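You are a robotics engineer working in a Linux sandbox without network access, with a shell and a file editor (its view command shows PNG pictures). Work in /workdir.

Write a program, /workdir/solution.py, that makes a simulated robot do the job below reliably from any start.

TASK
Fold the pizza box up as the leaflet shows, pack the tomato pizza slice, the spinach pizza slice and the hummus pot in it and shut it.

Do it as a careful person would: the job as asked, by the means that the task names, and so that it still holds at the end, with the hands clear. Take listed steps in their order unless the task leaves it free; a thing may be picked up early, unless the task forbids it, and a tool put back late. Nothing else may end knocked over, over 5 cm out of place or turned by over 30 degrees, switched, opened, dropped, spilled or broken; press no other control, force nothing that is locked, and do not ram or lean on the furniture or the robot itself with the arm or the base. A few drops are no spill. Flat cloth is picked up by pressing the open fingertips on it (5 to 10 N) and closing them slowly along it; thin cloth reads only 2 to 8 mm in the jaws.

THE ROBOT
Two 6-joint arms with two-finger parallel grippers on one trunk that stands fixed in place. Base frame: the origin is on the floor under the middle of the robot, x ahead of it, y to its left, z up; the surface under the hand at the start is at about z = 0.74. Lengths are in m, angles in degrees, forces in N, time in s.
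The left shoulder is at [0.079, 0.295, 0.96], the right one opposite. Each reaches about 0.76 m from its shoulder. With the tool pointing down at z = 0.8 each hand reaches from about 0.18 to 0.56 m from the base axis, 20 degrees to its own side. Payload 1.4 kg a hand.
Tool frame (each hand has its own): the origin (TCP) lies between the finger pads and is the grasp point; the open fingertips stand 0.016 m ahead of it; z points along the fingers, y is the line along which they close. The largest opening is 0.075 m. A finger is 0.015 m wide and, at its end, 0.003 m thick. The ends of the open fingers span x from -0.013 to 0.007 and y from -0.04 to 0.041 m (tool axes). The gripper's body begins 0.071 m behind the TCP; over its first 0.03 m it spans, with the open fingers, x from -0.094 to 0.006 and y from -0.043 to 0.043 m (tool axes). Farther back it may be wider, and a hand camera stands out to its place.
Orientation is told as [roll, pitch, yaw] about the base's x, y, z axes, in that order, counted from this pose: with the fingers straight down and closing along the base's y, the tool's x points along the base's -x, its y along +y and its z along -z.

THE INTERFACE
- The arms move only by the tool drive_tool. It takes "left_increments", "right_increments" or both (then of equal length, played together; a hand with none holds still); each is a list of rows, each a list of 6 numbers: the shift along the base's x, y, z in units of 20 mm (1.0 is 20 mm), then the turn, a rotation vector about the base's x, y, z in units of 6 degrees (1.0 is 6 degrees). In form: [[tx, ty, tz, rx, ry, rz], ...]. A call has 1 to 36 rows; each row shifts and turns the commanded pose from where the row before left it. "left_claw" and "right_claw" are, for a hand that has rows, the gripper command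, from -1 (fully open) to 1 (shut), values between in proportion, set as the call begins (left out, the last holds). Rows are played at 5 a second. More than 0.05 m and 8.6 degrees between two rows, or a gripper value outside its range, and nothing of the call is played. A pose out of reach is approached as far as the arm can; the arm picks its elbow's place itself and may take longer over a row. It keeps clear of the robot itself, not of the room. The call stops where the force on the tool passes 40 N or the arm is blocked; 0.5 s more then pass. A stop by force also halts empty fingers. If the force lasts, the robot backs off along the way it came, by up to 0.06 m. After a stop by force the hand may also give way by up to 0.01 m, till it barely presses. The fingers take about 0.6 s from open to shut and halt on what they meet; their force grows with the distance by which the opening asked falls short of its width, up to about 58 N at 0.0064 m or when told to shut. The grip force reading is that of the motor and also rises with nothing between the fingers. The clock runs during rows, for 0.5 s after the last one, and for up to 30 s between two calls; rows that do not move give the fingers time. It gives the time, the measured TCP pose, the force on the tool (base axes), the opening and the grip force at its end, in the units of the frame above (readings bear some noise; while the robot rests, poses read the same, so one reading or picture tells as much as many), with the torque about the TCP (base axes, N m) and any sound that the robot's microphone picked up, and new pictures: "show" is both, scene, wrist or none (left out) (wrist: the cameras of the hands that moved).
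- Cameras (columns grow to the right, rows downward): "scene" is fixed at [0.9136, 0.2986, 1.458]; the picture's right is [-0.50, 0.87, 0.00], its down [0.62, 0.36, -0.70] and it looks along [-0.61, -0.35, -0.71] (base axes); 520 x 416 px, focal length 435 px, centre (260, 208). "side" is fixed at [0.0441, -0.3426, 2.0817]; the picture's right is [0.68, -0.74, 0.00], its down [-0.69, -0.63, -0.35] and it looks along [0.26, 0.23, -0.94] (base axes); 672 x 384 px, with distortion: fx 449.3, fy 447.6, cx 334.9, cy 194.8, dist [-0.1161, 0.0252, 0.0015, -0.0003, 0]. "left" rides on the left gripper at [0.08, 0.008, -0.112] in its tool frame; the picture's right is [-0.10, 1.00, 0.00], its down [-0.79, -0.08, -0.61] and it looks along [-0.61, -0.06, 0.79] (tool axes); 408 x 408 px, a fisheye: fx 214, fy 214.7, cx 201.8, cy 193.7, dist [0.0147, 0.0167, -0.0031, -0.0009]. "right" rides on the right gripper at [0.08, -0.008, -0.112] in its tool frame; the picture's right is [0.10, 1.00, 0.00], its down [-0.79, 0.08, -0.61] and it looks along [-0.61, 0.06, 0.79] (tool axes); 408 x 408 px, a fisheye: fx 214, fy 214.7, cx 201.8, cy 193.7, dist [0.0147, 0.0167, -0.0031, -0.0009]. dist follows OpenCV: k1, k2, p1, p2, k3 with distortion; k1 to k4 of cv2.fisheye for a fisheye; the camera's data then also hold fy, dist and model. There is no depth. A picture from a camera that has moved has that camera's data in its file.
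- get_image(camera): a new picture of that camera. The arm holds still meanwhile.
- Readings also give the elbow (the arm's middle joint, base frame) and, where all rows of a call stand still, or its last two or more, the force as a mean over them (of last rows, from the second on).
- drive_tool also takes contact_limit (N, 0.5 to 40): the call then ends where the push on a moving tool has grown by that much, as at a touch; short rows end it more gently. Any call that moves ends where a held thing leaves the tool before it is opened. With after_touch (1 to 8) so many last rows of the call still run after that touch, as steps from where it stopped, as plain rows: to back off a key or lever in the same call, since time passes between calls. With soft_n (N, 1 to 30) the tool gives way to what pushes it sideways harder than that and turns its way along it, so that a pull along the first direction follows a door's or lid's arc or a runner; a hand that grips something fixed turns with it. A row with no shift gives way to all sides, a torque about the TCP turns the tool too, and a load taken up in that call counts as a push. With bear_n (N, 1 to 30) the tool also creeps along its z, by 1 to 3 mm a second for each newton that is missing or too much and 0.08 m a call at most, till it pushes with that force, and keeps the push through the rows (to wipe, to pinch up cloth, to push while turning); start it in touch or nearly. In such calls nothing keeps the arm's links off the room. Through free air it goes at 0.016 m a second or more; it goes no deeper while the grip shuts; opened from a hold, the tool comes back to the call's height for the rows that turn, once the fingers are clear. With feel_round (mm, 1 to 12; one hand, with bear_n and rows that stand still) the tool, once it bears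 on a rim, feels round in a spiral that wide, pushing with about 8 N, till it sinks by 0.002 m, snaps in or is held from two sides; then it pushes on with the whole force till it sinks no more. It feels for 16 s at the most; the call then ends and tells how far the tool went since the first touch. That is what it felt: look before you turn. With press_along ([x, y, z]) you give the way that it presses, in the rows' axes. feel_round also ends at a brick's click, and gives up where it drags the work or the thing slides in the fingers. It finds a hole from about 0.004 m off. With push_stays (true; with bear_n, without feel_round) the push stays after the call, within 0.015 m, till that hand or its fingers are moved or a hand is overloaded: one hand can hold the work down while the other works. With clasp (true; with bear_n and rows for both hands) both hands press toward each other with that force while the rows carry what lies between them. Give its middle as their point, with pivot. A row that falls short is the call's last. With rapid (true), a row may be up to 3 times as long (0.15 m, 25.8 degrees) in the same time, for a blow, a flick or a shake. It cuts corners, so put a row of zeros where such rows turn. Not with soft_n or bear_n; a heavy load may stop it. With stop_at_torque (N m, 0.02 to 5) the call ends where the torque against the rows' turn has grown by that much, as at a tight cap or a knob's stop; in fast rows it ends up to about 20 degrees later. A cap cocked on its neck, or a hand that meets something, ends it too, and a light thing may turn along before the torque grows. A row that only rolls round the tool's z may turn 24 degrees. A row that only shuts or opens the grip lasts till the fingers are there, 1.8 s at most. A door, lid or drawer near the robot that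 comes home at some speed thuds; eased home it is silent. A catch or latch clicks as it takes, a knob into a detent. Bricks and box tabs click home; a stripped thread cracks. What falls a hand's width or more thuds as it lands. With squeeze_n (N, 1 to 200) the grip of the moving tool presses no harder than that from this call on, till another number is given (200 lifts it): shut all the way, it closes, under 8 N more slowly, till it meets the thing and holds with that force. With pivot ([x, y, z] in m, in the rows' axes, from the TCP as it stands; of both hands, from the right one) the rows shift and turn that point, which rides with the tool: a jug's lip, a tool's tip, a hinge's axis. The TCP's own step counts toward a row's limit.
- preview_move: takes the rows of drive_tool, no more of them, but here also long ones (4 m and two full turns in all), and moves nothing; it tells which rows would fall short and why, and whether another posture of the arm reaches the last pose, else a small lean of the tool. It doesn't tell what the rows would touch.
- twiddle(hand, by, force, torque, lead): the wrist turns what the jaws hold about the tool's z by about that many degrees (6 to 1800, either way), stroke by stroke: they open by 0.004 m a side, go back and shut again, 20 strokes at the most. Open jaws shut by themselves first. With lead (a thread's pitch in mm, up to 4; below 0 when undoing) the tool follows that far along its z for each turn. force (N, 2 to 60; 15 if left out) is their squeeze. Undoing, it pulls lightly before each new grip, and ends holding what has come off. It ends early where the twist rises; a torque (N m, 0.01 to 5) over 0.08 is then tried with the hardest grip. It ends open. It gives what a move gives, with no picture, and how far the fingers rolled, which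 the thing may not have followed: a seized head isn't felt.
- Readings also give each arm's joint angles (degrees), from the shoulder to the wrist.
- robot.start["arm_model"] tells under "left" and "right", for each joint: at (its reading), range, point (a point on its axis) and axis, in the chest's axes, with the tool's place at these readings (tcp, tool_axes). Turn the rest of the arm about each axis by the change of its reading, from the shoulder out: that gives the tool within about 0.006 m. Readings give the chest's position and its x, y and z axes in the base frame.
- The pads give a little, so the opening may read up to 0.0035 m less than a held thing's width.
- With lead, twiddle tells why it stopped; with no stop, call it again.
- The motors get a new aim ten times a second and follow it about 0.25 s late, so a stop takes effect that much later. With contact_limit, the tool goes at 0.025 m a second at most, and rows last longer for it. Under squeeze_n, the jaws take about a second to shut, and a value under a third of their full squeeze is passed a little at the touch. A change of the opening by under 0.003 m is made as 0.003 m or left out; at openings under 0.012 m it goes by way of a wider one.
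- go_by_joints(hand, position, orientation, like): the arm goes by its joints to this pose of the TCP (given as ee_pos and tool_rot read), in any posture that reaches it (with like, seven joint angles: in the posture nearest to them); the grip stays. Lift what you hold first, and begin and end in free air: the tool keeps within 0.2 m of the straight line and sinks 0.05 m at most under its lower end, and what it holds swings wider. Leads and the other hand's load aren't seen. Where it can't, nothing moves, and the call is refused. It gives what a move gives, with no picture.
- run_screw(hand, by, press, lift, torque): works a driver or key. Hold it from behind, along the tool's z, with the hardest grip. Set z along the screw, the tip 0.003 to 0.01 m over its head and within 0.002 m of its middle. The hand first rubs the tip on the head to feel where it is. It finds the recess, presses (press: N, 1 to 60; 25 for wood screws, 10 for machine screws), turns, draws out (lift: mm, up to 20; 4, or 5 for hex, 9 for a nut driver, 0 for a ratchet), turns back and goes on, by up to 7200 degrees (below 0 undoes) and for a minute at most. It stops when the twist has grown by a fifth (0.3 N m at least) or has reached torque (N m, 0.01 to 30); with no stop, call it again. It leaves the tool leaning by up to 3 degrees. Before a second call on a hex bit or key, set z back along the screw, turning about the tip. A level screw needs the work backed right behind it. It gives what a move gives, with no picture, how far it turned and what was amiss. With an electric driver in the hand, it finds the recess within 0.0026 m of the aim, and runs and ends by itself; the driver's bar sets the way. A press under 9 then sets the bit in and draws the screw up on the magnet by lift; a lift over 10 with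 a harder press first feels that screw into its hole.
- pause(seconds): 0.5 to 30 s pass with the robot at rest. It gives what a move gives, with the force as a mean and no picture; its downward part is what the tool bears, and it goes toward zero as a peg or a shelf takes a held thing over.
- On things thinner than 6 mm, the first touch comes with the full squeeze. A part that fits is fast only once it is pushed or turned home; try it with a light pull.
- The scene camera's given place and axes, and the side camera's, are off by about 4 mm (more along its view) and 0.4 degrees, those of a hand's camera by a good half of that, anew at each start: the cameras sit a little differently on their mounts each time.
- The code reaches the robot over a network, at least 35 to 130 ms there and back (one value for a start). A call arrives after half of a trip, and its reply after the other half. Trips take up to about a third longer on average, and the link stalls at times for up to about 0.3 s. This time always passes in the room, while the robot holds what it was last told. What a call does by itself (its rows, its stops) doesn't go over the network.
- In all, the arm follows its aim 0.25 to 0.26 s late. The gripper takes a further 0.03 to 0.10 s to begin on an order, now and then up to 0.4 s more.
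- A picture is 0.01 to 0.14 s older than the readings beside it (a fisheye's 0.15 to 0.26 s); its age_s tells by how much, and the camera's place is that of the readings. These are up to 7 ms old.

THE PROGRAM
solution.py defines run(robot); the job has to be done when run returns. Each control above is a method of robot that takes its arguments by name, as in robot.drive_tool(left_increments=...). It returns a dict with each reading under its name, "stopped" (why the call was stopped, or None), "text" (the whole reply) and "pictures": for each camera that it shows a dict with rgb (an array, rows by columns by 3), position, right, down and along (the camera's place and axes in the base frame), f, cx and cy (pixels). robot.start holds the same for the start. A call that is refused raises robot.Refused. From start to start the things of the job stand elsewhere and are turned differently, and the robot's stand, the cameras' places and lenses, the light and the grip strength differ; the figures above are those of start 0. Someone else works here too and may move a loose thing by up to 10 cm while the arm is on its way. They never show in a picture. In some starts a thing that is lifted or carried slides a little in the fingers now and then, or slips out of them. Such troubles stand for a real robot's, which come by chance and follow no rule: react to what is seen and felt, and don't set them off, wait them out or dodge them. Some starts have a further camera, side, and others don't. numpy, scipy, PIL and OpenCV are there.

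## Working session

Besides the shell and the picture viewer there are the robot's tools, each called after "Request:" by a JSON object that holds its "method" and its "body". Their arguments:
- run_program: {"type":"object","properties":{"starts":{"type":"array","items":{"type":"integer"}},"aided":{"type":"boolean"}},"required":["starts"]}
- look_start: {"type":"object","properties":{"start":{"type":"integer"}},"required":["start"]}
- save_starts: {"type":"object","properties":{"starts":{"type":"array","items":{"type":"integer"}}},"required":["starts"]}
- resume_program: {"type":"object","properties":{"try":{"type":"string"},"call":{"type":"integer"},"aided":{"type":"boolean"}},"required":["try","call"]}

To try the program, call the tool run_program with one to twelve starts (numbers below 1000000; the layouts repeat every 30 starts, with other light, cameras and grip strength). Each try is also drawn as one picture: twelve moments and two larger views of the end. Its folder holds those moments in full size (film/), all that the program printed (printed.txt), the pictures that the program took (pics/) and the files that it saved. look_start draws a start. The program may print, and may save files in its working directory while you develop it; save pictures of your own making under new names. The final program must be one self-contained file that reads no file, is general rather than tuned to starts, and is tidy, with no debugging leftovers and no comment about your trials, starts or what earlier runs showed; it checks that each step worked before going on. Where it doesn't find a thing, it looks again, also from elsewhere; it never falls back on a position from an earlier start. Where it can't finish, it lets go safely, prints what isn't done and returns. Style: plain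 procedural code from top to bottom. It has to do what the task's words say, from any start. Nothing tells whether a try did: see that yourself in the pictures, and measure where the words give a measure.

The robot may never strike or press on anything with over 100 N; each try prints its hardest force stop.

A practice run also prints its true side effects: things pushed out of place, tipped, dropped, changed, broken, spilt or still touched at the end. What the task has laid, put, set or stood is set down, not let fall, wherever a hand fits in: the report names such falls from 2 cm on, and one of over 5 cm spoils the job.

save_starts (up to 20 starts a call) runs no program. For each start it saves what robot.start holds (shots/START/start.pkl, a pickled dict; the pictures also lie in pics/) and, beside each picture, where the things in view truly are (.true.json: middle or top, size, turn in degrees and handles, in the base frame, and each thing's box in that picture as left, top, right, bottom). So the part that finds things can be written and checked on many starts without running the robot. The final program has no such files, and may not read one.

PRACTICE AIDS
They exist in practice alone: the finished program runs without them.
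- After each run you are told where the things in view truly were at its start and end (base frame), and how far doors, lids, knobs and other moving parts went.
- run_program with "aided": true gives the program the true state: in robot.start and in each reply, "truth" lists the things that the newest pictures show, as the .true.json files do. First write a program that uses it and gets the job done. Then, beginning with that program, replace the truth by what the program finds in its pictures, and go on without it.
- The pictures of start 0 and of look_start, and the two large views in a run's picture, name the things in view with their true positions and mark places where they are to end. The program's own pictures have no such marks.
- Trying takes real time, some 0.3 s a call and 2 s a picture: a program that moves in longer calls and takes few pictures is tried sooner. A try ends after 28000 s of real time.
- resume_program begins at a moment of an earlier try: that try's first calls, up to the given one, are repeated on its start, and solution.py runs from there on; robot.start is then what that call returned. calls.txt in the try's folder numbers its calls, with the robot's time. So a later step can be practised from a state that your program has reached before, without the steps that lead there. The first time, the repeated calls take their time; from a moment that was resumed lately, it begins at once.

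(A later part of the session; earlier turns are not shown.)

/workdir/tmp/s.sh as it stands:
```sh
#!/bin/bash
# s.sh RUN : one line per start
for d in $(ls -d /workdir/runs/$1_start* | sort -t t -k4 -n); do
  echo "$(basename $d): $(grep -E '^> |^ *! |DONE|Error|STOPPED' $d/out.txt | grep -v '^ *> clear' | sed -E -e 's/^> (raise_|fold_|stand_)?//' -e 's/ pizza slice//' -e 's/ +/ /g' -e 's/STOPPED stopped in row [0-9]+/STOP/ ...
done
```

Request:
{"method": "run_program", "body": {"starts": [13,19,20,23,24,25,26,27,29,6,7,18], "aided": true}}

```text
start 13: the program ran to its end; ended at 2595 s after 1442 calls; force stops 1, the hardest at 40 N; side effects: none; picture: runs/112_start13/film.png
truly, at the start (base frame, m): pizza box middle [0.488, -0.26, 0.741], turned -171.0 degrees; tomato pizza slice middle [0.54, 0.026, 0.748], turned 126.0 degrees; pizza box inside top [0.488, -0.262, 0.743], turned -171.0 degrees; spinach pizza slice middle [0.686, -0.092, 0.748], turned -175.0 degrees; hummus pot middle [0.653, 0.013, 0.75], turned 77.0 degrees; pizza box right side middle [0.373, -0.278, 0.741], turned to 0.0 degrees (shut 90.0, open 0.0); pizza box right front ear middle [0.356, -0.172, 0.741], turned to -0.0 degrees (shut 90.0, open 0.0); pizza box right back ear middle [0.39, -0.383, 0.741], turned to 0.0 degrees (shut 90.0, open 0.0); pizza box front wall middle [0.471, -0.155, 0.741], turned to -0.0 degrees (shut 90.0, open 0.0); pizza box wall top middle [0.466, -0.127, 0.741], turned to -0.0 degrees (shut 90.0, open 0.0); pizza box inner wall middle [0.462, -0.1, 0.741], turned to 0.0 degrees (shut 90.0, open 0.0); pizza box back wall middle [0.504, -0.365, 0.741], turned to -0.0 degrees (shut 90.0, open 0.0); pan support middle [0.509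, 0.194, 0.781], turned 90.0 degrees; pizza box right lid wing middle [0.416, -0.484, 0.741], turned to 0.0 degrees (shut 90.0, open 0.0); small enamel disc middle [0.398, 0.29, 0.747], turned -90.0 degrees; pizza box left side middle [0.602, -0.242, 0.741], turned to 0.0 degrees (shut 90.0, open 0.0)
truly, at the end (base frame, m): pizza box middle [0.402, -0.016, 0.741], turned -178.0 degrees; tomato pizza slice middle [0.376, -0.051, 0.751], turned 91.0 degrees; pizza box inside top [0.402, -0.017, 0.743], turned -178.0 degrees; spinach pizza slice middle [0.38, 0.014, 0.751], turned -88.0 degrees; hummus pot middle [0.46, -0.015, 0.753], turned -79.0 degrees; small enamel disc middle [0.398, 0.29, 0.747], turned -90.0 degrees; small flame crown middle [0.398, 0.362, 0.75], turned -90.0 degrees; pizza box wall top middle [0.399, 0.063, 0.791], turned to 90.4 degrees (shut 90.0, open 0.0); pan support middle [0.509, 0.195, 0.782], turned 90.0 degrees; pizza box front wall middle [0.398, 0.066, 0.766], turned to 89.4 degrees (shut 90.0, open 0.0); pizza box right back ear middle [0.341, -0.097, 0.766], turned to 89.4 degrees (shut 90.0, open 0.0); pizza box lid flap middle [0.399, 0.054, 0.771], turned to 87.3 degrees (shut 90.0, open 0.0); pizza box inner wall middle [0.399, 0.059, 0.766], turned to 88.8 degrees (shut 90.0, open 0.0); pizza box back wall middle [0.405, -0.098, 0.766], turned to 87.4 degrees (shut 90.0, open 0.0); pan support middle [0.553, 0.194, 0.781], turned 90.0 degrees; enamel ring middle [0.508, 0.327, 0.747], turned -90.0 degrees
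truly, parts that move: pizza box right side turns from 90 (shut) to 0 (open) degrees: 0 at the start, 0 to 146.6 on the way, 89.8 at the end; pizza box right front ear turns from 90 (shut) to 0 (open) degrees: -0 at the start, -27.9 to 160.8 on the way, 89.6 at the end; pizza box right back ear turns from 90 (shut) to 0 (open) degrees: 0 at the start, -27.9 to 162.1 on the way, 89.4 at the end; pizza box front wall turns from 90 (shut) to 0 (open) degrees: -0 at the start, -6.1 to 91.5 on the way, 89.4 at the end; pizza box wall top turns from 90 (shut) to 0 (open) degrees: -0 at the start, -4.2 to 101 on the way, 90.4 at the end; pizza box inner wall turns from 90 (shut) to 0 (open) degrees: 0 at the start, 0 to 108.4 on the way, 88.8 at the end; pizza box back wall turns from 90 (shut) to 0 (open) degrees: -0 at the start, -1.2 to 90.5 on the way, 87.4 at the end; pizza box right lid wing turns from 90 (shut) to 0 (open) degrees: 0 at the start, -0.1 to 172 on the way, 93.7 at the end

start 19: the program ran to its end; ended at 1778 s after 827 calls; force stops 0; side effects: pz tomato broken; picture: runs/112_start19/film.png
truly, at the start (base frame, m): pizza box middle [0.503, -0.166, 0.741], turned 180.0 degrees; tomato pizza slice middle [0.398, 0.042, 0.748], turned 162.0 degrees; pizza box inside top [0.503, -0.168, 0.743], turned 180.0 degrees; spinach pizza slice middle [0.504, 0.083, 0.748], turned -33.0 degrees; hummus pot middle [0.64, 0.05, 0.75], turned 13.0 degrees; pan support middle [0.509, 0.194, 0.781], turned 90.0 degrees; small enamel disc middle [0.398, 0.29, 0.747], turned -90.0 degrees; pizza box right front ear middle [0.388, -0.058, 0.741], turned to -0.0 degrees (shut 90.0, open 0.0); pizza box right side middle [0.387, -0.165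, 0.741], turned to 0.0 degrees (shut 90.0, open 0.0); pan support middle [0.553, 0.194, 0.781], turned 90.0 degrees; pizza box inner wall middle [0.504, -0.005, 0.741], turned to 0.0 degrees (shut 90.0, open 0.0); pizza box right back ear middle [0.387, -0.271, 0.741], turned to 0.0 degrees (shut 90.0, open 0.0); pizza box wall top middle [0.504, -0.032, 0.741], turned to -0.0 degrees (shut 90.0, open 0.0); small flame crown middle [0.398, 0.362, 0.75], turned -90.0 degrees; pizza box front wall middle [0.504, -0.06, 0.741], turned to -0.0 degrees (shut 90.0, open 0.0); pan support middle [0.597, 0.194, 0.781], turned 90.0 degrees
truly, at the end (base frame, m): pizza box middle [0.377, -0.046, 0.741], turned -164.0 degrees; tomato pizza slice middle [0.403, 0.185, 0.745], turned -176.0 degrees; pizza box inside top [0.377, -0.048, 0.743], turned -164.0 degrees; spinach pizza slice middle [0.508, 0.086, 0.748], turned -34.0 degrees; hummus pot middle [0.64, 0.05, 0.75], turned 13.0 degrees; pizza box right lid wing middle [0.335, -0.278, 0.742], turned to 0.2 degrees (shut 90.0, open 0.0); pizza box right back ear middle [0.336, -0.143, 0.768], turned to 83.6 degrees (shut 90.0, open 0.0); small enamel disc middle [0.398, 0.29, 0.747], turned -90.0 degrees; pizza box inner wall middle [0.346, 0.059, 0.801], turned to 16.9 degrees (shut 90.0, open 0.0); pizza box lid middle [0.435, -0.245, 0.742], turned to -0.0 degrees (shut 90.0, open 0.0); small flame crown middle [0.398, 0.362, 0.75], turned -90.0 degrees; pizza box wall top middle [0.343, 0.068, 0.776], turned to 56.5 degrees (shut 90.0, open 0.0); pan support middle [0.509, 0.194, 0.781], turned 90.0 degrees; pizza box back wall middle [0.407, -0.148, 0.742], turned to 0.0 degrees (shut 90.0, open 0.0); pizza box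 lid flap middle [0.463, -0.338, 0.742], turned to 0.3 degrees (shut 90.0, open 0.0); pizza box right side middle [0.287, -0.072, 0.766], turned to 85.3 degrees (shut 90.0, open 0.0)
truly, parts that move: pizza box right front ear turns from 90 (shut) to 0 (open) degrees: -0 at the start, -47 to 158.9 on the way, 83.5 at the end; pizza box right side turns from 90 (shut) to 0 (open) degrees: 0 at the start, 0 to 151.6 on the way, 85.3 at the end; pizza box inner wall turns from 90 (shut) to 0 (open) degrees: 0 at the start, 0 to 38.5 on the way, 16.9 at the end; pizza box right back ear turns from 90 (shut) to 0 (open) degrees: 0 at the start, -46.9 to 161.5 on the way, 83.6 at the end; pizza box wall top turns from 90 (shut) to 0 (open) degrees: -0 at the start, -4.2 to 101.9 on the way, 56.5 at the end; pizza box front wall turns from 90 (shut) to 0 (open) degrees: -0 at the start, -9.8 to 82 on the way, 38.8 at the end; pizza box right lid wing turns from 90 (shut) to 0 (open) degrees: 0 at the start, 0 to 0.2 on the way, 0.2 at the end; pizza box back wall turns from 90 (shut) to 0 (open) degrees: -0 at the start, -2.6 to 1.1 on the way, 0 at the end

start 20: the program ran to its end; ended at 638 s after 324 calls; force stops 0; side effects: none; picture: runs/112_start20/film.png
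truly, at the start (base frame, m): pizza box middle [0.453, -0.101, 0.741], turned -173.0 degrees; tomato pizza slice middle [0.373, 0.178, 0.748], turned -4.0 degrees; pizza box inside top [0.453, -0.103, 0.743], turned -173.0 degrees; spinach pizza slice middle [0.525, 0.131, 0.748], turned -103.0 degrees; hummus pot middle [0.601, 0.21, 0.75], turned -94.0 degrees; pizza box right side middle [0.338, -0.116, 0.741], turned to 0.0 degrees (shut 90.0, open 0.0); pizza box right front ear middle [0.324, -0.009, 0.741], turned to -0.0 degrees (shut 90.0, open 0.0); pan support middle [0.459, 0.294, 0.781], turned 90.0 degrees; pizza box right back ear middle [0.351, -0.221, 0.741], turned to 0.0 degrees (shut 90.0, open 0.0); pizza box front wall middle [0.44, 0.004, 0.741], turned to -0.0 degrees (shut 90.0, open 0.0); pan support middle [0.503, 0.294, 0.781], turned 90.0 degrees; pizza box wall top middle [0.436, 0.032, 0.741], turned to -0.0 degrees (shut 90.0, open 0.0); pizza box inner wall middle [0.433, 0.059, 0.741], turned to 0.0 degrees (shut 90.0, open 0.0); pizza box back wall middle [0.466, -0.207, 0.741], turned to -0.0 degrees (shut 90.0, open 0.0); small enamel disc middle [0.348, 0.39, 0.747], turned -90.0 degrees; pan support middle [0.547, 0.294, 0.781], turned 90.0 degrees
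truly, at the end (base frame, m): pizza box middle [0.356, -0.141, 0.741], turned 178.0 degrees; tomato pizza slice middle [0.373, 0.178, 0.748], turned -4.0 degrees; pizza box inside top [0.356, -0.143, 0.743], turned 178.0 degrees; spinach pizza slice middle [0.525, 0.131, 0.748], turned -103.0 degrees; hummus pot middle [0.601, 0.21, 0.75], turned -94.0 degrees; pizza box right back ear middle [0.247, -0.24, 0.766], turned to -29.7 degrees (shut 90.0, open 0.0); pizza box back wall middle [0.352, -0.247, 0.742], turned to 0.0 degrees (shut 90.0, open 0.0); pan support middle [0.459, 0.294, 0.781], turned 90.0 degrees; pizza box lid middle [0.349, -0.348, 0.742], turned to -0.0 degrees (shut 90.0, open 0.0); pizza box right lid wing middle [0.243, -0.348, 0.742], turned to 0.1 degrees (shut 90.0, open 0.0); pizza box right side middle [0.264, -0.138, 0.766], turned to 89.7 degrees (shut 90.0, open 0.0); small enamel disc middle [0.348, 0.39, 0.747], turned -90.0 degrees; pizza box left back ear middle [0.459, -0.25, 0.76], turned to 0.1 degrees (shut 90.0, open 0.0); pan support middle [0.503, 0.294, 0.781], turned 90.0 degrees; pizza box left lid wing middle [0.455, -0.355, 0.742], turned to 0.6 degrees (shut 90.0, open 0.0); pizza box lid flap middle [0.346, -0.445, 0.741], turned to 0.0 degrees (shut 90.0, open 0.0)
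truly, parts that move: pizza box right side turns from 90 (shut) to 0 (open) degrees: 0 at the start, 0 to 156.4 on the way, 89.7 at the end; pizza box right front ear turns from 90 (shut) to 0 (open) degrees: -0 at the start, -62.8 to -0 on the way, -29.5 at the end; pizza box right back ear turns from 90 (shut) to 0 (open) degrees: 0 at the start, -62.7 to 0.1 on the way, -29.7 at the end; pizza box front wall turns from 90 (shut) to 0 (open) degrees: -0 at the start, -0.3 to 0.6 on the way, 0.3 at the end; pizza box wall top turns from 90 (shut) to 0 (open) degrees: -0 at the start, -0.6 to 6.2 on the way, 0.3 at the end; pizza box inner wall turns from 90 (shut) to 0 (open) degrees: 0 at the start, 0 to 36.7 on the way, 13.4 at the end; pizza box back wall turns from 90 (shut) to 0 (open) degrees: -0 at the start, -0 to 1.9 on the way, 0 at the end; pizza box right lid wing turns from 90 (shut) to 0 (open) degrees: 0 at the start, 0 to 0.1 on the way, 0.1 at the end

start 23: the program ran to its end; ended at 1639 s after 805 calls; force stops 0; side effects: none; picture: runs/112_start23/film.png
truly, at the start (base frame, m): pizza box middle [0.428, -0.204, 0.741], turned 156.0 degrees; tomato pizza slice middle [0.379, 0.079, 0.748], turned -173.0 degrees; pizza box inside top [0.428, -0.206, 0.743], turned 156.0 degrees; spinach pizza slice middle [0.566, 0.077, 0.748], turned 176.0 degrees; hummus pot middle [0.717, 0.188, 0.75], turned -47.0 degrees; pizza box right side middle [0.322, -0.158, 0.741], turned to 0.0 degrees (shut 90.0, open 0.0); pizza box right back ear middle [0.28, -0.255, 0.741], turned to 0.0 degrees (shut 90.0, open 0.0); pizza box back wall middle [0.386, -0.302, 0.741], turned to -0.0 degrees (shut 90.0, open 0.0); pizza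 box right front ear middle [0.365, -0.06, 0.741], turned to -0.0 degrees (shut 90.0, open 0.0); pizza box front wall middle [0.471, -0.107, 0.741], turned to -0.0 degrees (shut 90.0, open 0.0); pizza box wall top middle [0.482, -0.082, 0.741], turned to -0.0 degrees (shut 90.0, open 0.0); pizza box right lid wing middle [0.247, -0.355, 0.741], turned to 0.0 degrees (shut 90.0, open 0.0); small flame crown middle [0.348, 0.362, 0.75], turned -90.0 degrees; pizza box inner wall middle [0.493, -0.056, 0.741], turned to -0.0 degrees (shut 90.0, open 0.0); pizza box left side middle [0.535, -0.251, 0.741], turned to 0.0 degrees (shut 90.0, open 0.0); pizza box lid middle [0.346, -0.395, 0.741], turned to -0.0 degrees (shut 90.0, open 0.0)
truly, at the end (base frame, m): pizza box middle [0.371, -0.051, 0.741], turned -174.0 degrees; tomato pizza slice middle [0.351, -0.093, 0.751], turned -84.0 degrees; spinach pizza slice middle [0.341, -0.025, 0.751], turned 95.0 degrees; hummus pot middle [0.43, -0.052, 0.753], turned -28.0 degrees; pan support middle [0.445, 0.194, 0.78], turned 86.0 degrees; small enamel disc middle [0.348, 0.29, 0.747], turned -90.0 degrees; pizza box right back ear middle [0.315, -0.136, 0.766], turned to 89.4 degrees (shut 90.0, open 0.0); small flame crown middle [0.348, 0.362, 0.75], turned -90.0 degrees; pan support middle [0.488, 0.191, 0.78], turned 86.0 degrees; pizza box back wall middle [0.38, -0.133, 0.766], turned to 87.5 degrees (shut 90.0, open 0.0); enamel ring middle [0.458, 0.327, 0.747], turned -90.0 degrees; pizza box wall top middle [0.364, 0.027, 0.79], turned to 91.9 degrees (shut 90.0, open 0.0); pan support middle [0.532, 0.188, 0.781], turned 86.0 degrees; pizza box front wall middle [0.363, 0.03, 0.766], turned to 89.4 degrees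 (shut 90.0, open 0.0); pizza box right lid wing middle [0.287, -0.064, 0.769], turned to 96.0 degrees (shut 90.0, open 0.0); pizza box lid middle [0.372, -0.058, 0.788], turned to 94.2 degrees (shut 90.0, open 0.0)
truly, parts that move: pizza box right side turns from 90 (shut) to 0 (open) degrees: 0 at the start, 0 to 154.9 on the way, 89.6 at the end; pizza box right back ear turns from 90 (shut) to 0 (open) degrees: 0 at the start, -57.9 to 160.2 on the way, 89.4 at the end; pizza box back wall turns from 90 (shut) to 0 (open) degrees: -0 at the start, -1.2 to 90.5 on the way, 87.5 at the end; pizza box right front ear turns from 90 (shut) to 0 (open) degrees: -0 at the start, -57.9 to 160.9 on the way, 89.6 at the end; pizza box front wall turns from 90 (shut) to 0 (open) degrees: -0 at the start, -2.1 to 90.6 on the way, 89.4 at the end; pizza box wall top turns from 90 (shut) to 0 (open) degrees: -0 at the start, -4.2 to 104.3 on the way, 91.9 at the end; pizza box right lid wing turns from 90 (shut) to 0 (open) degrees: 0 at the start, 0 to 172 on the way, 96 at the end; pizza box inner wall turns from 90 (shut) to 0 (open) degrees: -0 at the start, -0.3 to 109.1 on the way, 87.2 at the end

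start 24: the program ran to its end; ended at 2892 s after 1668 calls; force stops 0; side effects: none; picture: runs/112_start24/film.png
truly, at the start (base frame, m): pizza box middle [0.509, -0.148, 0.741], turned 153.0 degrees; tomato pizza slice middle [0.4, 0.105, 0.748], turned 125.0 degrees; pizza box inside top [0.509, -0.149, 0.743], turned 153.0 degrees; spinach pizza slice middle [0.59, 0.11, 0.748], turned -100.0 degrees; hummus pot middle [0.741, 0.125, 0.75], turned 15.0 degrees; pan support middle [0.509, 0.194, 0.781], turned 90.0 degrees; small enamel disc middle [0.398, 0.29, 0.747], turned -90.0 degrees; pizza box right back ear middle [0.358, -0.19, 0.741], turned to 0.0 degrees (shut 90.0, open 0.0); pan support middle [0.553, 0.194, 0.781], turned 90.0 degrees; pizza box right side middle [0.406, -0.095, 0.741], turned to 0.0 degrees (shut 90.0, open 0.0); pizza box right front ear middle [0.454, 0.001, 0.741], turned to -0.0 degrees (shut 90.0, open 0.0); pizza box right lid wing middle [0.32, -0.288, 0.741], turned to 0.0 degrees (shut 90.0, open 0.0); small flame crown middle [0.398, 0.362, 0.75], turned -90.0 degrees; pan support middle [0.597, 0.194, 0.781], turned 90.0 degrees; drying block middle [0.575, 0.208, 0.752], turned -90.0 degrees; enamel ring middle [0.508, 0.327, 0.747], turned -90.0 degrees
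truly, at the end (base frame, m): pizza box middle [0.43, 0.063, 0.741], turned 172.0 degrees; tomato pizza slice middle [0.402, 0.031, 0.751], turned 78.0 degrees; pizza box inside top [0.43, 0.061, 0.743], turned 172.0 degrees; spinach pizza slice middle [0.41, 0.091, 0.751], turned -99.0 degrees; hummus pot middle [0.483, 0.049, 0.753], turned 7.0 degrees; small enamel disc middle [0.398, 0.29, 0.747], turned -90.0 degrees; pizza box wall top middle [0.441, 0.141, 0.791], turned to 89.4 degrees (shut 90.0, open 0.0); pan support middle [0.48, 0.195, 0.78], turned 72.0 degrees; small flame crown middle [0.398, 0.362, 0.75], turned -90.0 degrees; pizza box right side middle [0.339, 0.075, 0.766], turned to 89.1 degrees (shut 90.0, open 0.0); pizza box lid flap middle [0.423, 0.004, 0.941], turned to 39.7 degrees (shut 90.0, open 0.0); pizza box right lid wing middle [0.333, 0.001, 0.853], turned to 85.7 degrees (shut 90.0, open 0.0); pizza box front wall middle [0.441, 0.144, 0.766], turned to 89.4 degrees (shut 90.0, open 0.0); pizza box inner wall middle [0.441, 0.137, 0.766], turned to 89.8 degrees (shut 90.0, open 0.0); pizza box lid middle [0.418, -0.03, 0.854], turned to 52.0 degrees (shut 90.0, open 0.0); pan support middle [0.52, 0.182, 0.781], turned 72.0 degrees
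truly, parts that move: pizza box right back ear turns from 90 (shut) to 0 (open) degrees: 0 at the start, -56.1 to 159.9 on the way, 86.5 at the end; pizza box right side turns from 90 (shut) to 0 (open) degrees: 0 at the start, 0 to 154.4 on the way, 89.1 at the end; pizza box right front ear turns from 90 (shut) to 0 (open) degrees: -0 at the start, -56.2 to 162 on the way, 89.6 at the end; pizza box right lid wing turns from 90 (shut) to 0 (open) degrees: 0 at the start, 0 to 168.2 on the way, 85.7 at the end; pizza box lid turns from 90 (shut) to 0 (open) degrees: 0 at the start, -0.3 to 86.6 on the way, 52 at the end; pizza box lid flap turns from 90 (shut) to 0 (open) degrees: 0 at the start, 0 to 89.4 on the way, 39.7 at the end; pizza box back wall turns from 90 (shut) to 0 (open) degrees: -0 at the start, -1.4 to 90.6 on the way, 51.9 at the end; pizza box left lid wing turns from 90 (shut) to 0 (open) degrees: 0 at the start, 0 to 163.5 on the way, 85.2 at the end

start 25: the program ran to its end; ended at 1979 s after 1109 calls; force stops 0; side effects: none; picture: runs/112_start25/film.png
truly, at the start (base frame, m): pizza box middle [0.476, -0.189, 0.741], turned 179.0 degrees; tomato pizza slice middle [0.337, 0.105, 0.748], turned 10.0 degrees; pizza box inside top [0.476, -0.19, 0.743], turned 179.0 degrees; spinach pizza slice middle [0.475, 0.074, 0.748], turned -115.0 degrees; hummus pot middle [0.62, 0.035, 0.75], turned 105.0 degrees; pizza box right side middle [0.36, -0.187, 0.741], turned to 0.0 degrees (shut 90.0, open 0.0); pizza box right front ear middle [0.361, -0.08, 0.741], turned to -0.0 degrees (shut 90.0, open 0.0); pizza box right back ear middle [0.359, -0.293, 0.741], turned to 0.0 degrees (shut 90.0, open 0.0);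 pan support middle [0.459, 0.194, 0.781], turned 90.0 degrees; pizza box front wall middle [0.477, -0.082, 0.741], turned to -0.0 degrees (shut 90.0, open 0.0); pizza box back wall middle [0.475, -0.295, 0.741], turned to -0.0 degrees (shut 90.0, open 0.0); pizza box wall top middle [0.477, -0.054, 0.741], turned to -0.0 degrees (shut 90.0, open 0.0); pizza box right lid wing middle [0.368, -0.398, 0.741], turned to 0.0 degrees (shut 90.0, open 0.0); small enamel disc middle [0.348, 0.29, 0.747], turned -90.0 degrees; pan support middle [0.503, 0.194, 0.781], turned 90.0 degrees; pizza box inner wall middle [0.477, -0.027, 0.741], turned to 0.0 degrees (shut 90.0, open 0.0)
truly, at the end (base frame, m): pizza box middle [0.366, -0.036, 0.741], turned 178.0 degrees; tomato pizza slice middle [0.338, -0.074, 0.751], turned 88.0 degrees; pizza box inside top [0.366, -0.037, 0.743], turned 178.0 degrees; spinach pizza slice middle [0.343, -0.008, 0.751], turned -91.0 degrees; hummus pot middle [0.419, -0.049, 0.753], turned 134.0 degrees; small enamel disc middle [0.348, 0.29, 0.747], turned -90.0 degrees; pan support middle [0.459, 0.194, 0.781], turned 90.0 degrees; small flame crown middle [0.348, 0.362, 0.75], turned -90.0 degrees; pizza box right back ear middle [0.3, -0.113, 0.766], turned to 89.4 degrees (shut 90.0, open 0.0); pan support middle [0.503, 0.194, 0.78], turned 91.0 degrees; pizza box back wall middle [0.364, -0.118, 0.766], turned to 87.5 degrees (shut 90.0, open 0.0); pizza box wall top middle [0.368, 0.043, 0.791], turned to 89.1 degrees (shut 90.0, open 0.0); enamel ring middle [0.458, 0.327, 0.747], turned -90.0 degrees; pizza box front wall middle [0.368, 0.046, 0.766], turned to 89.4 degrees (shut 90.0, open 0.0); pizza box left back ear middle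 [0.428, -0.116, 0.766], turned to 89.4 degrees (shut 90.0, open 0.0); pizza box inner wall middle [0.368, 0.039, 0.766], turned to 90.1 degrees (shut 90.0, open 0.0)
truly, parts that move: pizza box right side turns from 90 (shut) to 0 (open) degrees: 0 at the start, 0 to 152.3 on the way, 89.6 at the end; pizza box right front ear turns from 90 (shut) to 0 (open) degrees: -0 at the start, -49.2 to 157.5 on the way, 89.6 at the end; pizza box right back ear turns from 90 (shut) to 0 (open) degrees: 0 at the start, -49.2 to 160.9 on the way, 89.4 at the end; pizza box front wall turns from 90 (shut) to 0 (open) degrees: -0 at the start, -5 to 90.8 on the way, 89.4 at the end; pizza box back wall turns from 90 (shut) to 0 (open) degrees: -0 at the start, -1.1 to 90.5 on the way, 87.5 at the end; pizza box wall top turns from 90 (shut) to 0 (open) degrees: -0 at the start, -4.2 to 97.8 on the way, 89.1 at the end; pizza box right lid wing turns from 90 (shut) to 0 (open) degrees: 0 at the start, -2.3 to 169.8 on the way, 95.7 at the end; pizza box inner wall turns from 90 (shut) to 0 (open) degrees: 0 at the start, 0 to 109.6 on the way, 90.1 at the end

start 26: the program ran to its end; ended at 1611 s after 905 calls; force stops 0; side effects: none; picture: runs/112_start26/film.png
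truly, at the start (base frame, m): pizza box middle [0.434, -0.175, 0.741], turned 156.0 degrees; tomato pizza slice middle [0.307, 0.162, 0.748], turned 53.0 degrees; pizza box inside top [0.433, -0.177, 0.743], turned 156.0 degrees; spinach pizza slice middle [0.509, 0.075, 0.748], turned -88.0 degrees; hummus pot middle [0.605, 0.158, 0.75], turned -171.0 degrees; burner body middle [0.463, 0.58, 0.788], turned -90.0 degrees; small flame crown middle [0.298, 0.412, 0.75], turned -90.0 degrees; enamel ring middle [0.408, 0.377, 0.747], turned -90.0 degrees; pizza box right side middle [0.328, -0.127, 0.741], turned to 0.0 degrees (shut 90.0, open 0.0); small enamel disc middle [0.298, 0.34, 0.747], turned -90.0 degrees; pizza box right back ear middle [0.285, -0.224, 0.741], turned to 0.0 degrees (shut 90.0, open 0.0); pizza box right front ear middle [0.372, -0.029, 0.741], turned to -0.0 degrees (shut 90.0, open 0.0); pizza box back wall middle [0.39, -0.272, 0.741], turned to -0.0 degrees (shut 90.0, open 0.0); pan support middle [0.409, 0.244, 0.781], turned 90.0 degrees; pizza box front wall middle [0.478, -0.078, 0.741], turned to -0.0 degrees (shut 90.0, open 0.0); pizza box wall top middle [0.489, -0.053, 0.741], turned to -0.0 degrees (shut 90.0, open 0.0)
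truly, at the end (base frame, m): pizza box middle [0.377, -0.04, 0.741], turned -173.0 degrees; tomato pizza slice middle [0.355, -0.082, 0.751], turned 97.0 degrees; pizza box inside top [0.377, -0.042, 0.743], turned -173.0 degrees; spinach pizza slice middle [0.347, -0.015, 0.751], turned -84.0 degrees; hummus pot middle [0.434, -0.045, 0.753], turned -148.0 degrees; pan support middle [0.409, 0.244, 0.781], turned 90.0 degrees; pan support middle [0.453, 0.244, 0.781], turned 90.0 degrees; small enamel disc middle [0.298, 0.34, 0.747], turned -90.0 degrees; pizza box right back ear middle [0.323, -0.126, 0.766], turned to 89.6 degrees (shut 90.0, open 0.0); pan support middle [0.497, 0.244, 0.781], turned 90.0 degrees; small flame crown middle [0.298, 0.412, 0.75], turned -90.0 degrees; enamel ring middle [0.408, 0.377, 0.747], turned -90.0 degrees; pizza box back wall middle [0.387, -0.122, 0.766], turned to 87.6 degrees (shut 90.0, open 0.0); drying block middle [0.475, 0.258, 0.752], turned -90.0 degrees; pizza box wall top middle [0.367, 0.038, 0.791], turned to 88.0 degrees (shut 90.0, open 0.0); pan support middle [0.541, 0.244, 0.781], turned 90.0 degrees
truly, parts that move: pizza box right side turns from 90 (shut) to 0 (open) degrees: 0 at the start, 0 to 149.5 on the way, 89.6 at the end; pizza box right back ear turns from 90 (shut) to 0 (open) degrees: 0 at the start, -39 to 160.4 on the way, 89.6 at the end; pizza box right front ear turns from 90 (shut) to 0 (open) degrees: -0 at the start, -39.1 to 160.2 on the way, 89.6 at the end; pizza box back wall turns from 90 (shut) to 0 (open) degrees: -0 at the start, -1.4 to 90.5 on the way, 87.6 at the end; pizza box front wall turns from 90 (shut) to 0 (open) degrees: -0 at the start, -6.9 to 91.2 on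 the way, 89.4 at the end; pizza box wall top turns from 90 (shut) to 0 (open) degrees: -0 at the start, -4 to 97.8 on the way, 88 at the end; pizza box right lid wing turns from 90 (shut) to 0 (open) degrees: 0 at the start, 0 to 171.9 on the way, 98.7 at the end; pizza box lid turns from 90 (shut) to 0 (open) degrees: 0 at the start, -0.3 to 94.8 on the way, 94.8 at the end

start 27: the program ran to its end; ended at 1486 s after 763 calls; force stops 0; side effects: none; picture: runs/112_start27/film.png
truly, at the start (base frame, m): pizza box middle [0.471, -0.19, 0.741], turned 176.0 degrees; tomato pizza slice middle [0.321, 0.158, 0.748], turned -88.0 degrees; pizza box inside top [0.471, -0.191, 0.743], turned 176.0 degrees; spinach pizza slice middle [0.345, 0.068, 0.748], turned -112.0 degrees; hummus pot middle [0.519, 0.144, 0.75], turned 170.0 degrees; pan support middle [0.409, 0.244, 0.781], turned 90.0 degrees; pan support middle [0.453, 0.244, 0.781], turned 90.0 degrees; pizza box right side middle [0.355, -0.181, 0.741], turned to 0.0 degrees (shut 90.0, open 0.0); pizza box right front ear middle [0.363, -0.074, 0.741], turned to -0.0 degrees (shut 90.0, open 0.0); pan support middle [0.497, 0.244, 0.781], turned 90.0 degrees; small enamel disc middle [0.298, 0.34, 0.747], turned -90.0 degrees; drying block middle [0.475, 0.258, 0.752], turned -90.0 degrees; pizza box right back ear middle [0.347, -0.286, 0.741], turned to 0.0 degrees (shut 90.0, open 0.0); pizza box front wall middle [0.479, -0.084, 0.741], turned to -0.0 degrees (shut 90.0, open 0.0); pan support middle [0.541, 0.244, 0.781], turned 90.0 degrees; pizza box wall top middle [0.481, -0.056, 0.741], turned to -0.0 degrees (shut 90.0, open 0.0)
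truly, at the end (base frame, m): pizza box middle [0.372, -0.043, 0.741], turned -173.0 degrees; tomato pizza slice middle [0.351, -0.086, 0.751], turned -83.0 degrees; pizza box inside top [0.372, -0.045, 0.743], turned -173.0 degrees; spinach pizza slice middle [0.343, -0.019, 0.751], turned -83.0 degrees; hummus pot middle [0.425, -0.038, 0.753], turned 162.0 degrees; pan support middle [0.409, 0.244, 0.781], turned 90.0 degrees; pan support middle [0.453, 0.244, 0.781], turned 90.0 degrees; small enamel disc middle [0.298, 0.34, 0.747], turned -90.0 degrees; pizza box right back ear middle [0.318, -0.128, 0.766], turned to 89.6 degrees (shut 90.0, open 0.0); pan support middle [0.497, 0.244, 0.781], turned 90.0 degrees; pizza box back wall middle [0.382, -0.125, 0.766], turned to 87.6 degrees (shut 90.0, open 0.0); small flame crown middle [0.298, 0.412, 0.75], turned -90.0 degrees; enamel ring middle [0.408, 0.377, 0.747], turned -90.0 degrees; drying block middle [0.475, 0.258, 0.752], turned -90.0 degrees; pizza box wall top middle [0.363, 0.035, 0.791], turned to 90.2 degrees (shut 90.0, open 0.0); pan support middle [0.541, 0.244, 0.781], turned 90.0 degrees
truly, parts that move: pizza box right side turns from 90 (shut) to 0 (open) degrees: 0 at the start, 0 to 151 on the way, 89.6 at the end; pizza box right front ear turns from 90 (shut) to 0 (open) degrees: -0 at the start, -44.4 to 160.6 on the way, 89.6 at the end; pizza box right back ear turns from 90 (shut) to 0 (open) degrees: 0 at the start, -44.4 to 160.5 on the way, 89.6 at the end; pizza box front wall turns from 90 (shut) to 0 (open) degrees: -0 at the start, -3.1 to 90.8 on the way, 89.4 at the end; pizza box wall top turns from 90 (shut) to 0 (open) degrees: -0 at the start, -3.9 to 97.7 on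 the way, 90.2 at the end; pizza box right lid wing turns from 90 (shut) to 0 (open) degrees: 0 at the start, 0 to 163.5 on the way, 91.6 at the end; pizza box back wall turns from 90 (shut) to 0 (open) degrees: -0 at the start, -1.2 to 90.5 on the way, 87.6 at the end; pizza box lid turns from 90 (shut) to 0 (open) degrees: 0 at the start, -0.8 to 94.7 on the way, 94.7 at the end

start 29: the program ran to its end; ended at 1679 s after 909 calls; force stops 0; side effects: none; picture: runs/112_start29/film.png
truly, at the start (base frame, m): pizza box middle [0.452, -0.122, 0.741], turned 156.0 degrees; tomato pizza slice middle [0.383, 0.239, 0.748], turned -170.0 degrees; pizza box inside top [0.451, -0.123, 0.743], turned 156.0 degrees; spinach pizza slice middle [0.574, 0.12, 0.748], turned 164.0 degrees; hummus pot middle [0.374, 0.123, 0.75], turned 155.0 degrees; small flame crown middle [0.348, 0.412, 0.75], turned -90.0 degrees; pizza box right side middle [0.346, -0.074, 0.741], turned to 0.0 degrees (shut 90.0, open 0.0); pizza box right back ear middle [0.303, -0.17, 0.741], turned to 0.0 degrees (shut 90.0, open 0.0); small enamel disc middle [0.348, 0.34, 0.747], turned -90.0 degrees; pizza box right front ear middle [0.391, 0.024, 0.741], turned to -0.0 degrees (shut 90.0, open 0.0); pizza box right lid wing middle [0.268, -0.269, 0.741], turned to 0.0 degrees (shut 90.0, open 0.0); enamel ring middle [0.458, 0.377, 0.747], turned -90.0 degrees; pizza box back wall middle [0.408, -0.218, 0.741], turned to -0.0 degrees (shut 90.0, open 0.0); pan support middle [0.459, 0.244, 0.781], turned 90.0 degrees; burner body middle [0.513, 0.58, 0.788], turned -90.0 degrees; pizza box lid middle [0.366, -0.31, 0.741], turned to 0.0 degrees (shut 90.0,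 open 0.0)
truly, at the end (base frame, m): pizza box middle [0.376, -0.055, 0.741], turned -174.0 degrees; tomato pizza slice middle [0.354, -0.096, 0.751], turned -84.0 degrees; spinach pizza slice middle [0.346, -0.038, 0.751], turned -83.0 degrees; pan support middle [0.459, 0.244, 0.781], turned 90.0 degrees; small enamel disc middle [0.348, 0.34, 0.747], turned -90.0 degrees; pizza box right back ear middle [0.321, -0.14, 0.766], turned to 89.4 degrees (shut 90.0, open 0.0); pan support middle [0.503, 0.244, 0.781], turned 90.0 degrees; pizza box back wall middle [0.385, -0.137, 0.766], turned to 87.6 degrees (shut 90.0, open 0.0); small flame crown middle [0.348, 0.412, 0.75], turned -90.0 degrees; pizza box wall top middle [0.367, 0.023, 0.791], turned to 83.2 degrees (shut 90.0, open 0.0); pizza box right lid wing middle [0.29, -0.069, 0.768], turned to 90.6 degrees (shut 90.0, open 0.0); pizza box lid middle [0.377, -0.062, 0.787], turned to 94.9 degrees (shut 90.0, open 0.0); pan support middle [0.547, 0.244, 0.781], turned 90.0 degrees; pizza box left back ear middle [0.448, -0.126, 0.766], turned to 89.6 degrees (shut 90.0, open 0.0); enamel ring middle [0.458, 0.377, 0.747], turned -90.0 degrees; pizza box right side middle [0.285, -0.065, 0.766], turned to 89.6 degrees (shut 90.0, open 0.0)
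truly, parts that move: pizza box right side turns from 90 (shut) to 0 (open) degrees: 0 at the start, 0 to 156 on the way, 89.6 at the end; pizza box right back ear turns from 90 (shut) to 0 (open) degrees: 0 at the start, -61.7 to 160.3 on the way, 89.4 at the end; pizza box right front ear turns from 90 (shut) to 0 (open) degrees: -0 at the start, -61.7 to 152.8 on the way, 89.6 at the end; pizza box right lid wing turns from 90 (shut) to 0 (open) degrees: 0 at the start, 0 to 172 on the way, 90.6 at the end; pizza box back wall turns from 90 (shut) to 0 (open) degrees: -0 at the start, -3.1 to 90.5 on the way, 87.6 at the end; pizza box lid turns from 90 (shut) to 0 (open) degrees: 0 at the start, -0.5 to 94.9 on the way, 94.9 at the end; pizza box lid flap turns from 90 (shut) to 0 (open) degrees: 0 at the start, 0 to 110.5 on the way, 84.8 at the end; pizza box left lid wing turns from 90 (shut) to 0 (open) degrees: 0 at the start, 0 to 162.6 on the way, 88.9 at the end

start 6: the program ran to its end; ended at 44 s after 28 calls; force stops 0; side effects: none; picture: runs/112_start6/film.png
truly, at the start (base frame, m): pizza box middle [0.467, -0.195, 0.741], turned 163.0 degrees; tomato pizza slice middle [0.413, 0.104, 0.748], turned 150.0 degrees; pizza box inside top [0.466, -0.196, 0.743], turned 163.0 degrees; spinach pizza slice middle [0.582, 0.051, 0.748], turned -97.0 degrees; hummus pot middle [0.722, 0.125, 0.75], turned -52.0 degrees; pizza box right side middle [0.356, -0.16, 0.741], turned to 0.0 degrees (shut 90.0, open 0.0); pizza box right back ear middle [0.325, -0.262, 0.741], turned to 0.0 degrees (shut 90.0, open 0.0); pizza box right front ear middle [0.388, -0.058, 0.741], turned to -0.0 degrees (shut 90.0, open 0.0); pizza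 box back wall middle [0.435, -0.296, 0.741], turned to -0.0 degrees (shut 90.0, open 0.0); pizza box front wall middle [0.498, -0.093, 0.741], turned to -0.0 degrees (shut 90.0, open 0.0); pan support middle [0.509, 0.194, 0.781], turned 90.0 degrees; pizza box wall top middle [0.506, -0.067, 0.741], turned to -0.0 degrees (shut 90.0, open 0.0); pizza box right lid wing middle [0.303, -0.365, 0.741], turned to 0.0 degrees (shut 90.0, open 0.0); small enamel disc middle [0.398, 0.29, 0.747], turned -90.0 degrees; pizza box inner wall middle [0.514, -0.04, 0.741], turned to -0.0 degrees (shut 90.0, open 0.0); pizza box lid middle [0.405, -0.393, 0.741], turned to -0.0 degrees (shut 90.0, open 0.0)
truly, at the end (base frame, m): pizza box middle [0.467, -0.195, 0.741], turned 163.0 degrees; tomato pizza slice middle [0.413, 0.104, 0.748], turned 150.0 degrees; pizza box inside top [0.466, -0.196, 0.743], turned 163.0 degrees; spinach pizza slice middle [0.582, 0.051, 0.748], turned -97.0 degrees; hummus pot middle [0.722, 0.125, 0.75], turned -52.0 degrees; pizza box right back ear middle [0.325, -0.262, 0.741], turned to 0.0 degrees (shut 90.0, open 0.0); small enamel disc middle [0.398, 0.29, 0.747], turned -90.0 degrees; pizza box right lid wing middle [0.303, -0.365, 0.741], turned to 0.0 degrees (shut 90.0, open 0.0); small flame crown middle [0.398, 0.362, 0.75], turned -90.0 degrees; pizza box right side middle [0.356, -0.16, 0.741], turned to 0.0 degrees (shut 90.0, open 0.0); pizza box back wall middle [0.435, -0.296, 0.741], turned to -0.0 degrees (shut 90.0, open 0.0); pizza box lid middle [0.405, -0.393, 0.741], turned to -0.0 degrees (shut 90.0, open 0.0); pan support middle [0.509, 0.194, 0.781], turned 90.0 degrees; enamel ring middle [0.508, 0.327, 0.747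], turned -90.0 degrees; pan support middle [0.553, 0.194, 0.781], turned 90.0 degrees; pizza box lid flap middle [0.377, -0.485, 0.741], turned to 0.0 degrees (shut 90.0, open 0.0)
truly, parts that move: pizza box right side turns from 90 (shut) to 0 (open) degrees: 0 at the start, 0 to 0 on the way, 0 at the end; pizza box right back ear turns from 90 (shut) to 0 (open) degrees: 0 at the start, 0 to 0 on the way, 0 at the end; pizza box right front ear turns from 90 (shut) to 0 (open) degrees: -0 at the start, -0 to -0 on the way, -0 at the end; pizza box back wall turns from 90 (shut) to 0 (open) degrees: -0 at the start, -0 to -0 on the way, -0 at the end; pizza box front wall turns from 90 (shut) to 0 (open) degrees: -0 at the start, -0 to -0 on the way, -0 at the end; pizza box wall top turns from 90 (shut) to 0 (open) degrees: -0 at the start, -0 to -0 on the way, -0 at the end; pizza box right lid wing turns from 90 (shut) to 0 (open) degrees: 0 at the start, 0 to 0 on the way, 0 at the end; pizza box inner wall turns from 90 (shut) to 0 (open) degrees: -0 at the start, -0 to -0 on the way, -0 at the end

start 7: the program ran to its end; ended at 1795 s after 1002 calls; force stops 0; side effects: none; picture: runs/112_start7/film.png
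truly, at the start (base frame, m): pizza box middle [0.459, -0.171, 0.741], turned 160.0 degrees; tomato pizza slice middle [0.36, 0.145, 0.748], turned -29.0 degrees; pizza box inside top [0.458, -0.173, 0.743], turned 160.0 degrees; spinach pizza slice middle [0.687, 0.049, 0.748], turned 29.0 degrees; hummus pot middle [0.591, 0.056, 0.75], turned -96.0 degrees; burner body middle [0.513, 0.48, 0.788], turned -90.0 degrees; pizza box right side middle [0.349, -0.132, 0.741], turned to 0.0 degrees (shut 90.0, open 0.0); small flame crown middle [0.348, 0.312, 0.75], turned -90.0 degrees; pizza box right back ear middle [0.314, -0.232, 0.741], turned to 0.0 degrees (shut 90.0, open 0.0); pizza box right front ear middle [0.385, -0.031, 0.741], turned to -0.0 degrees (shut 90.0, open 0.0); enamel ring middle [0.458, 0.277, 0.747], turned -90.0 degrees; pizza box back wall middle [0.423, -0.271, 0.741], turned to -0.0 degrees (shut 90.0, open 0.0); small enamel disc middle [0.348, 0.24, 0.747], turned -90.0 degrees; pizza box right lid wing middle [0.288, -0.334, 0.741], turned to 0.0 degrees (shut 90.0, open 0.0); pizza box front wall middle [0.494, -0.071, 0.741], turned to -0.0 degrees (shut 90.0, open 0.0); pizza box wall top middle [0.504, -0.045, 0.741], turned to -0.0 degrees (shut 90.0, open 0.0)
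truly, at the end (base frame, m): pizza box middle [0.373, -0.081, 0.741], turned 174.0 degrees; tomato pizza slice middle [0.36, 0.145, 0.748], turned -29.0 degrees; pizza box inside top [0.373, -0.083, 0.743], turned 174.0 degrees; spinach pizza slice middle [0.687, 0.049, 0.748], turned 29.0 degrees; hummus pot middle [0.591, 0.056, 0.75], turned -96.0 degrees; small enamel disc middle [0.348, 0.24, 0.747], turned -90.0 degrees; small flame crown middle [0.348, 0.312, 0.75], turned -90.0 degrees; pizza box lid flap middle [0.341, -0.376, 0.757], turned to 50.6 degrees (shut 90.0, open 0.0); pizza box right lid wing middle [0.245, -0.278, 0.741], turned to -1.4 degrees (shut 90.0, open 0.0); pan support middle [0.46, 0.144, 0.781], turned 91.0 degrees; pizza box lid middle [0.351, -0.287, 0.742], turned to -0.0 degrees (shut 90.0, open 0.0); pizza box right back ear middle [0.301, -0.155, 0.766], turned to 83.0 degrees (shut 90.0, open 0.0); pizza box left lid wing middle [0.435, -0.299, 0.76], turned to 96.5 degrees (shut 90.0, open 0.0); enamel ring middle [0.458, 0.277, 0.747], turned -90.0 degrees; pizza box back wall middle [0.362, -0.187, 0.742], turned to 0.0 degrees (shut 90.0, open 0.0); pan support middle [0.503, 0.144, 0.781], turned 90.0 degrees
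truly, parts that move: pizza box right side turns from 90 (shut) to 0 (open) degrees: 0 at the start, 0 to 157.3 on the way, 89.9 at the end; pizza box right back ear turns from 90 (shut) to 0 (open) degrees: 0 at the start, -65.6 to 160.9 on the way, 83 at the end; pizza box right front ear turns from 90 (shut) to 0 (open) degrees: -0 at the start, -65.6 to 161.1 on the way, 89.6 at the end; pizza box back wall turns from 90 (shut) to 0 (open) degrees: -0 at the start, -1.2 to 6.5 on the way, 0 at the end; pizza box right lid wing turns from 90 (shut) to 0 (open) degrees: 0 at the start, -3.3 to 0.2 on the way, -1.4 at the end; pizza box front wall turns from 90 (shut) to 0 (open) degrees: -0 at the start, -2.5 to 90.6 on the way, 89.4 at the end; pizza box wall top turns from 90 (shut) to 0 (open) degrees: -0 at the start, -4.3 to 96.9 on the way, 85 at the end; pizza box lid turns from 90 (shut) to 0 (open) degrees: 0 at the start, -0.4 to 3 on the way, -0 at the end

start 18: the program ran to its end; ended at 2324 s after 1276 calls; force stops 1, the hardest at 40 N; side effects: pz tomato was dropped, not set down; tomato pizza slice was let fall 7 cm into its place; picture: runs/112_start18/film.png
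truly, at the start (base frame, m): pizza box middle [0.464, -0.076, 0.741], turned 169.0 degrees; tomato pizza slice middle [0.352, 0.223, 0.748], turned 156.0 degrees; pizza box inside top [0.463, -0.078, 0.743], turned 169.0 degrees; spinach pizza slice middle [0.751, 0.155, 0.748], turned -111.0 degrees; hummus pot middle [0.64, 0.117, 0.75], turned -96.0 degrees; pan support middle [0.459, 0.244, 0.781], turned 90.0 degrees; pan support middle [0.503, 0.244, 0.781], turned 90.0 degrees; small enamel disc middle [0.348, 0.34, 0.747], turned -90.0 degrees; pizza box right front ear middle [0.371, 0.052, 0.741], turned to -0.0 degrees (shut 90.0, open 0.0); pan support middle [0.547, 0.244, 0.781], turned 90.0 degrees; drying block middle [0.525, 0.258, 0.752], turned -90.0 degrees; small flame crown middle [0.348, 0.412, 0.75], turned -90.0 degrees; enamel ring middle [0.458, 0.377, 0.747], turned -90.0 degrees; pizza box inner wall middle [0.496, 0.082, 0.741], turned to 0.0 degrees (shut 90.0, open 0.0); pizza box right side middle [0.35, -0.053, 0.741], turned to 0.0 degrees (shut 90.0, open 0.0); pizza box right back ear middle [0.329, -0.157, 0.741], turned to 0.0 degrees (shut 90.0, open 0.0)
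truly, at the end (base frame, m): pizza box middle [0.372, -0.038, 0.741], turned -173.0 degrees; tomato pizza slice middle [0.345, -0.082, 0.751], turned 98.0 degrees; pizza box inside top [0.372, -0.04, 0.743], turned -173.0 degrees; spinach pizza slice middle [0.351, -0.012, 0.75], turned -82.0 degrees; hummus pot middle [0.427, -0.044, 0.753], turned -72.0 degrees; pan support middle [0.459, 0.244, 0.781], turned 90.0 degrees; small enamel disc middle [0.348, 0.34, 0.747], turned -90.0 degrees; pizza box right back ear middle [0.318, -0.124, 0.766], turned to 89.4 degrees (shut 90.0, open 0.0); pan support middle [0.503, 0.244, 0.781], turned 90.0 degrees; pizza box back wall middle [0.382, -0.12, 0.766], turned to 87.5 degrees (shut 90.0, open 0.0); pizza box wall top middle [0.362, 0.04, 0.791], turned to 90.0 degrees (shut 90.0, open 0.0); small flame crown middle [0.348, 0.412, 0.75], turned -90.0 degrees; pizza box front wall middle [0.362, 0.043, 0.766], turned to 89.4 degrees (shut 90.0, open 0.0); pizza box inner wall middle [0.363, 0.036, 0.766], turned to 89.2 degrees (shut 90.0, open 0.0); pan support middle [0.547, 0.244, 0.781], turned 90.0 degrees; enamel ring middle [0.458, 0.377, 0.747], turned -90.0 degrees
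truly, parts that move: pizza box right front ear turns from 90 (shut) to 0 (open) degrees: -0 at the start, -50 to 160.5 on the way, 89.6 at the end; pizza box inner wall turns from 90 (shut) to 0 (open) degrees: 0 at the start, 0 to 109.3 on the way, 89.2 at the end; pizza box right side turns from 90 (shut) to 0 (open) degrees: 0 at the start, 0 to 152.5 on the way, 89.6 at the end; pizza box right back ear turns from 90 (shut) to 0 (open) degrees: 0 at the start, -49.9 to 160.2 on the way, 89.4 at the end; pizza box right lid wing turns from 90 (shut) to 0 (open) degrees: 0 at the start, 0 to 165.5 on the way, 89.6 at the end; pizza box lid turns from 90 (shut) to 0 (open) degrees: 0 at the start, -1.2 to 94.5 on the way, 94.5 at the end; pizza box lid flap turns from 90 (shut) to 0 (open) degrees: 0 at the start, 0 to 116.1 on the way, 85.1 at the end; pizza box back wall turns from 90 (shut) to 0 (open) degrees: -0 at the start, -1.2 to 90.5 on the way, 87.5 at the end
```

```bash
cd /workdir; tmp/s.sh 112 | cut -c1-600
```

```text
112_start13: survey ;near_side ;far_side ; STOP (right hand): the arm was blocked (hand on something outside); the co; STOP (right hand): the force on the tool passed its limit at 40 N (the rea; ! Halted stopped in row 2 (right hand): the force on the tool passed its l;far_side ;ears ;front ;lid_parts ; STOP (right hand): the arm was blocked (hand on something outside); the co;back ;pack_next ;shut_lid ;ALL DONE t [-27. -34. 11.] 89 | s [-21. 31. 11.] 90 | h [58. -1. 13.] 99;  call 1442 t 2595.0 real 1681 s cpu 265 s
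112_start18: survey ;near_side ; STOP (right hand): the force on the tool passed its limit at 40 N (the rea; ! Halted stopped in row 5 (right hand): the force on the tool passed its l;near_side ;far_side ;ears ;front ;lid_parts ;back ;pack_next ;shut_lid ;ALL DONE t [-32. -40. 11.] 91 | s [-18. 28. 10.] 91 | h [ 54. -13. 13.] 101;  call 1276 t 2324.3 real 1459 s cpu 173 s
112_start19: survey ;near_side ;far_side ; STOP (right hand): the arm was blocked (hand on something outside); the co;ears ;front ;NOT DONE fold_front;  call 827 t 1777.8 real 1431 s cpu 418 s
112_start20: survey ;near_side ;far_side ; STOP (right hand): the arm was blocked (hand on something outside); the co; STOP (right hand): the held thing left the tool; the commanded pose is now; STOP (right hand): the arm was blocked (hand on something outside); the co; STOP (right hand): the held thing left the tool; the commanded pose is now;far_side ;NOT DONE raise_far_side;  call 324 t 638.0 real 422 s cpu 40 s
112_start23: survey ;near_side ;far_side ; STOP (right hand): the arm was blocked (hand on something outside); the co; STOP (right hand): the held thing left the tool; the commanded pose is now;ears ;front ;lid_parts ;back ;pack_next ;shut_lid ;ALL DONE t [-24. -40. 11.] 90 | s [-27. 29. 11.] 89 | h [59. -7. 13.] 146;  call 805 t 1639.3 real 1132 s cpu 160 s
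112_start24: survey ;near_side ;far_side ; STOP (right hand): the arm was blocked (hand on something outside); the co;far_side ;ears ;front ;lid_parts ; STOP (right hand): the arm was blocked (hand on something outside); the co;back ;pack_next ;shut_lid ; ! Halted the box has been moved;shut_lid ; ! Halted the box has been moved;NOT DONE lid;  call 1668 t 2892.3 real 1813 s cpu 229 s
112_start25: survey ;near_side ;far_side ;ears ;front ;lid_parts ; ! Halted the box has been moved;lid_parts ;back ;pack_next ;shut_lid ;ALL DONE t [-27. -39. 11.] 90 | s [-24. 27. 11.] 91 | h [ 53. -11. 13.] 136;  call 1109 t 1978.9 real 1229 s cpu 112 s
112_start26: survey ;near_side ;far_side ; STOP (right hand): the arm was blocked (hand on something outside); the co; STOP (right hand): the held thing left the tool; the commanded pose is now;ears ;front ;lid_parts ;back ;pack_next ; STOP (left hand): the held thing left the tool; the commanded pose is now ;pack_next ;shut_lid ;ALL DONE t [-27. -39. 11.] 90 | s [-27. 28. 11.] 89 | h [ 56. -12. 13.] 25;  call 905 t 1611.5 real 1009 s cpu 68 s
112_start27: survey ;near_side ;far_side ;ears ;front ;lid_parts ;back ;pack_next ;shut_lid ;ALL DONE t [-26. -40. 11.] 90 | s [-26. 27. 11.] 90 | h [53. -1. 13.] 155;  call 763 t 1485.5 real 1002 s cpu 119 s
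112_start29: survey ;near_side ;far_side ; STOP (right hand): the arm was blocked (hand on something outside); the co;ears ;front ; STOP (left hand): the held thing left the tool; the commanded pose is now ;lid_parts ;back ;pack_next ;shut_lid ;ALL DONE t [-26. -38. 11.] 90 | s [-28. 20. 11.] 91 | h [51. -3. 13.] 66;  call 909 t 1679.3 real 1063 s cpu 70 s
112_start6: survey ; ! NotDone the box's blank was not found;NOT DONE the box's blank was not found;  call 28 t 44.4 real 34 s cpu 6 s
112_start7: survey ;near_side ;far_side ;ears ; STOP (right hand): the arm was blocked (hand on the robot's body); the com; ! Halted stopped in row 1 (right hand): the arm was blocked (hand on the r;ears ;front ;lid_parts ;NOT DONE raise_lid_parts;  call 1002 t 1795.2 real 1008 s cpu 61 s
```

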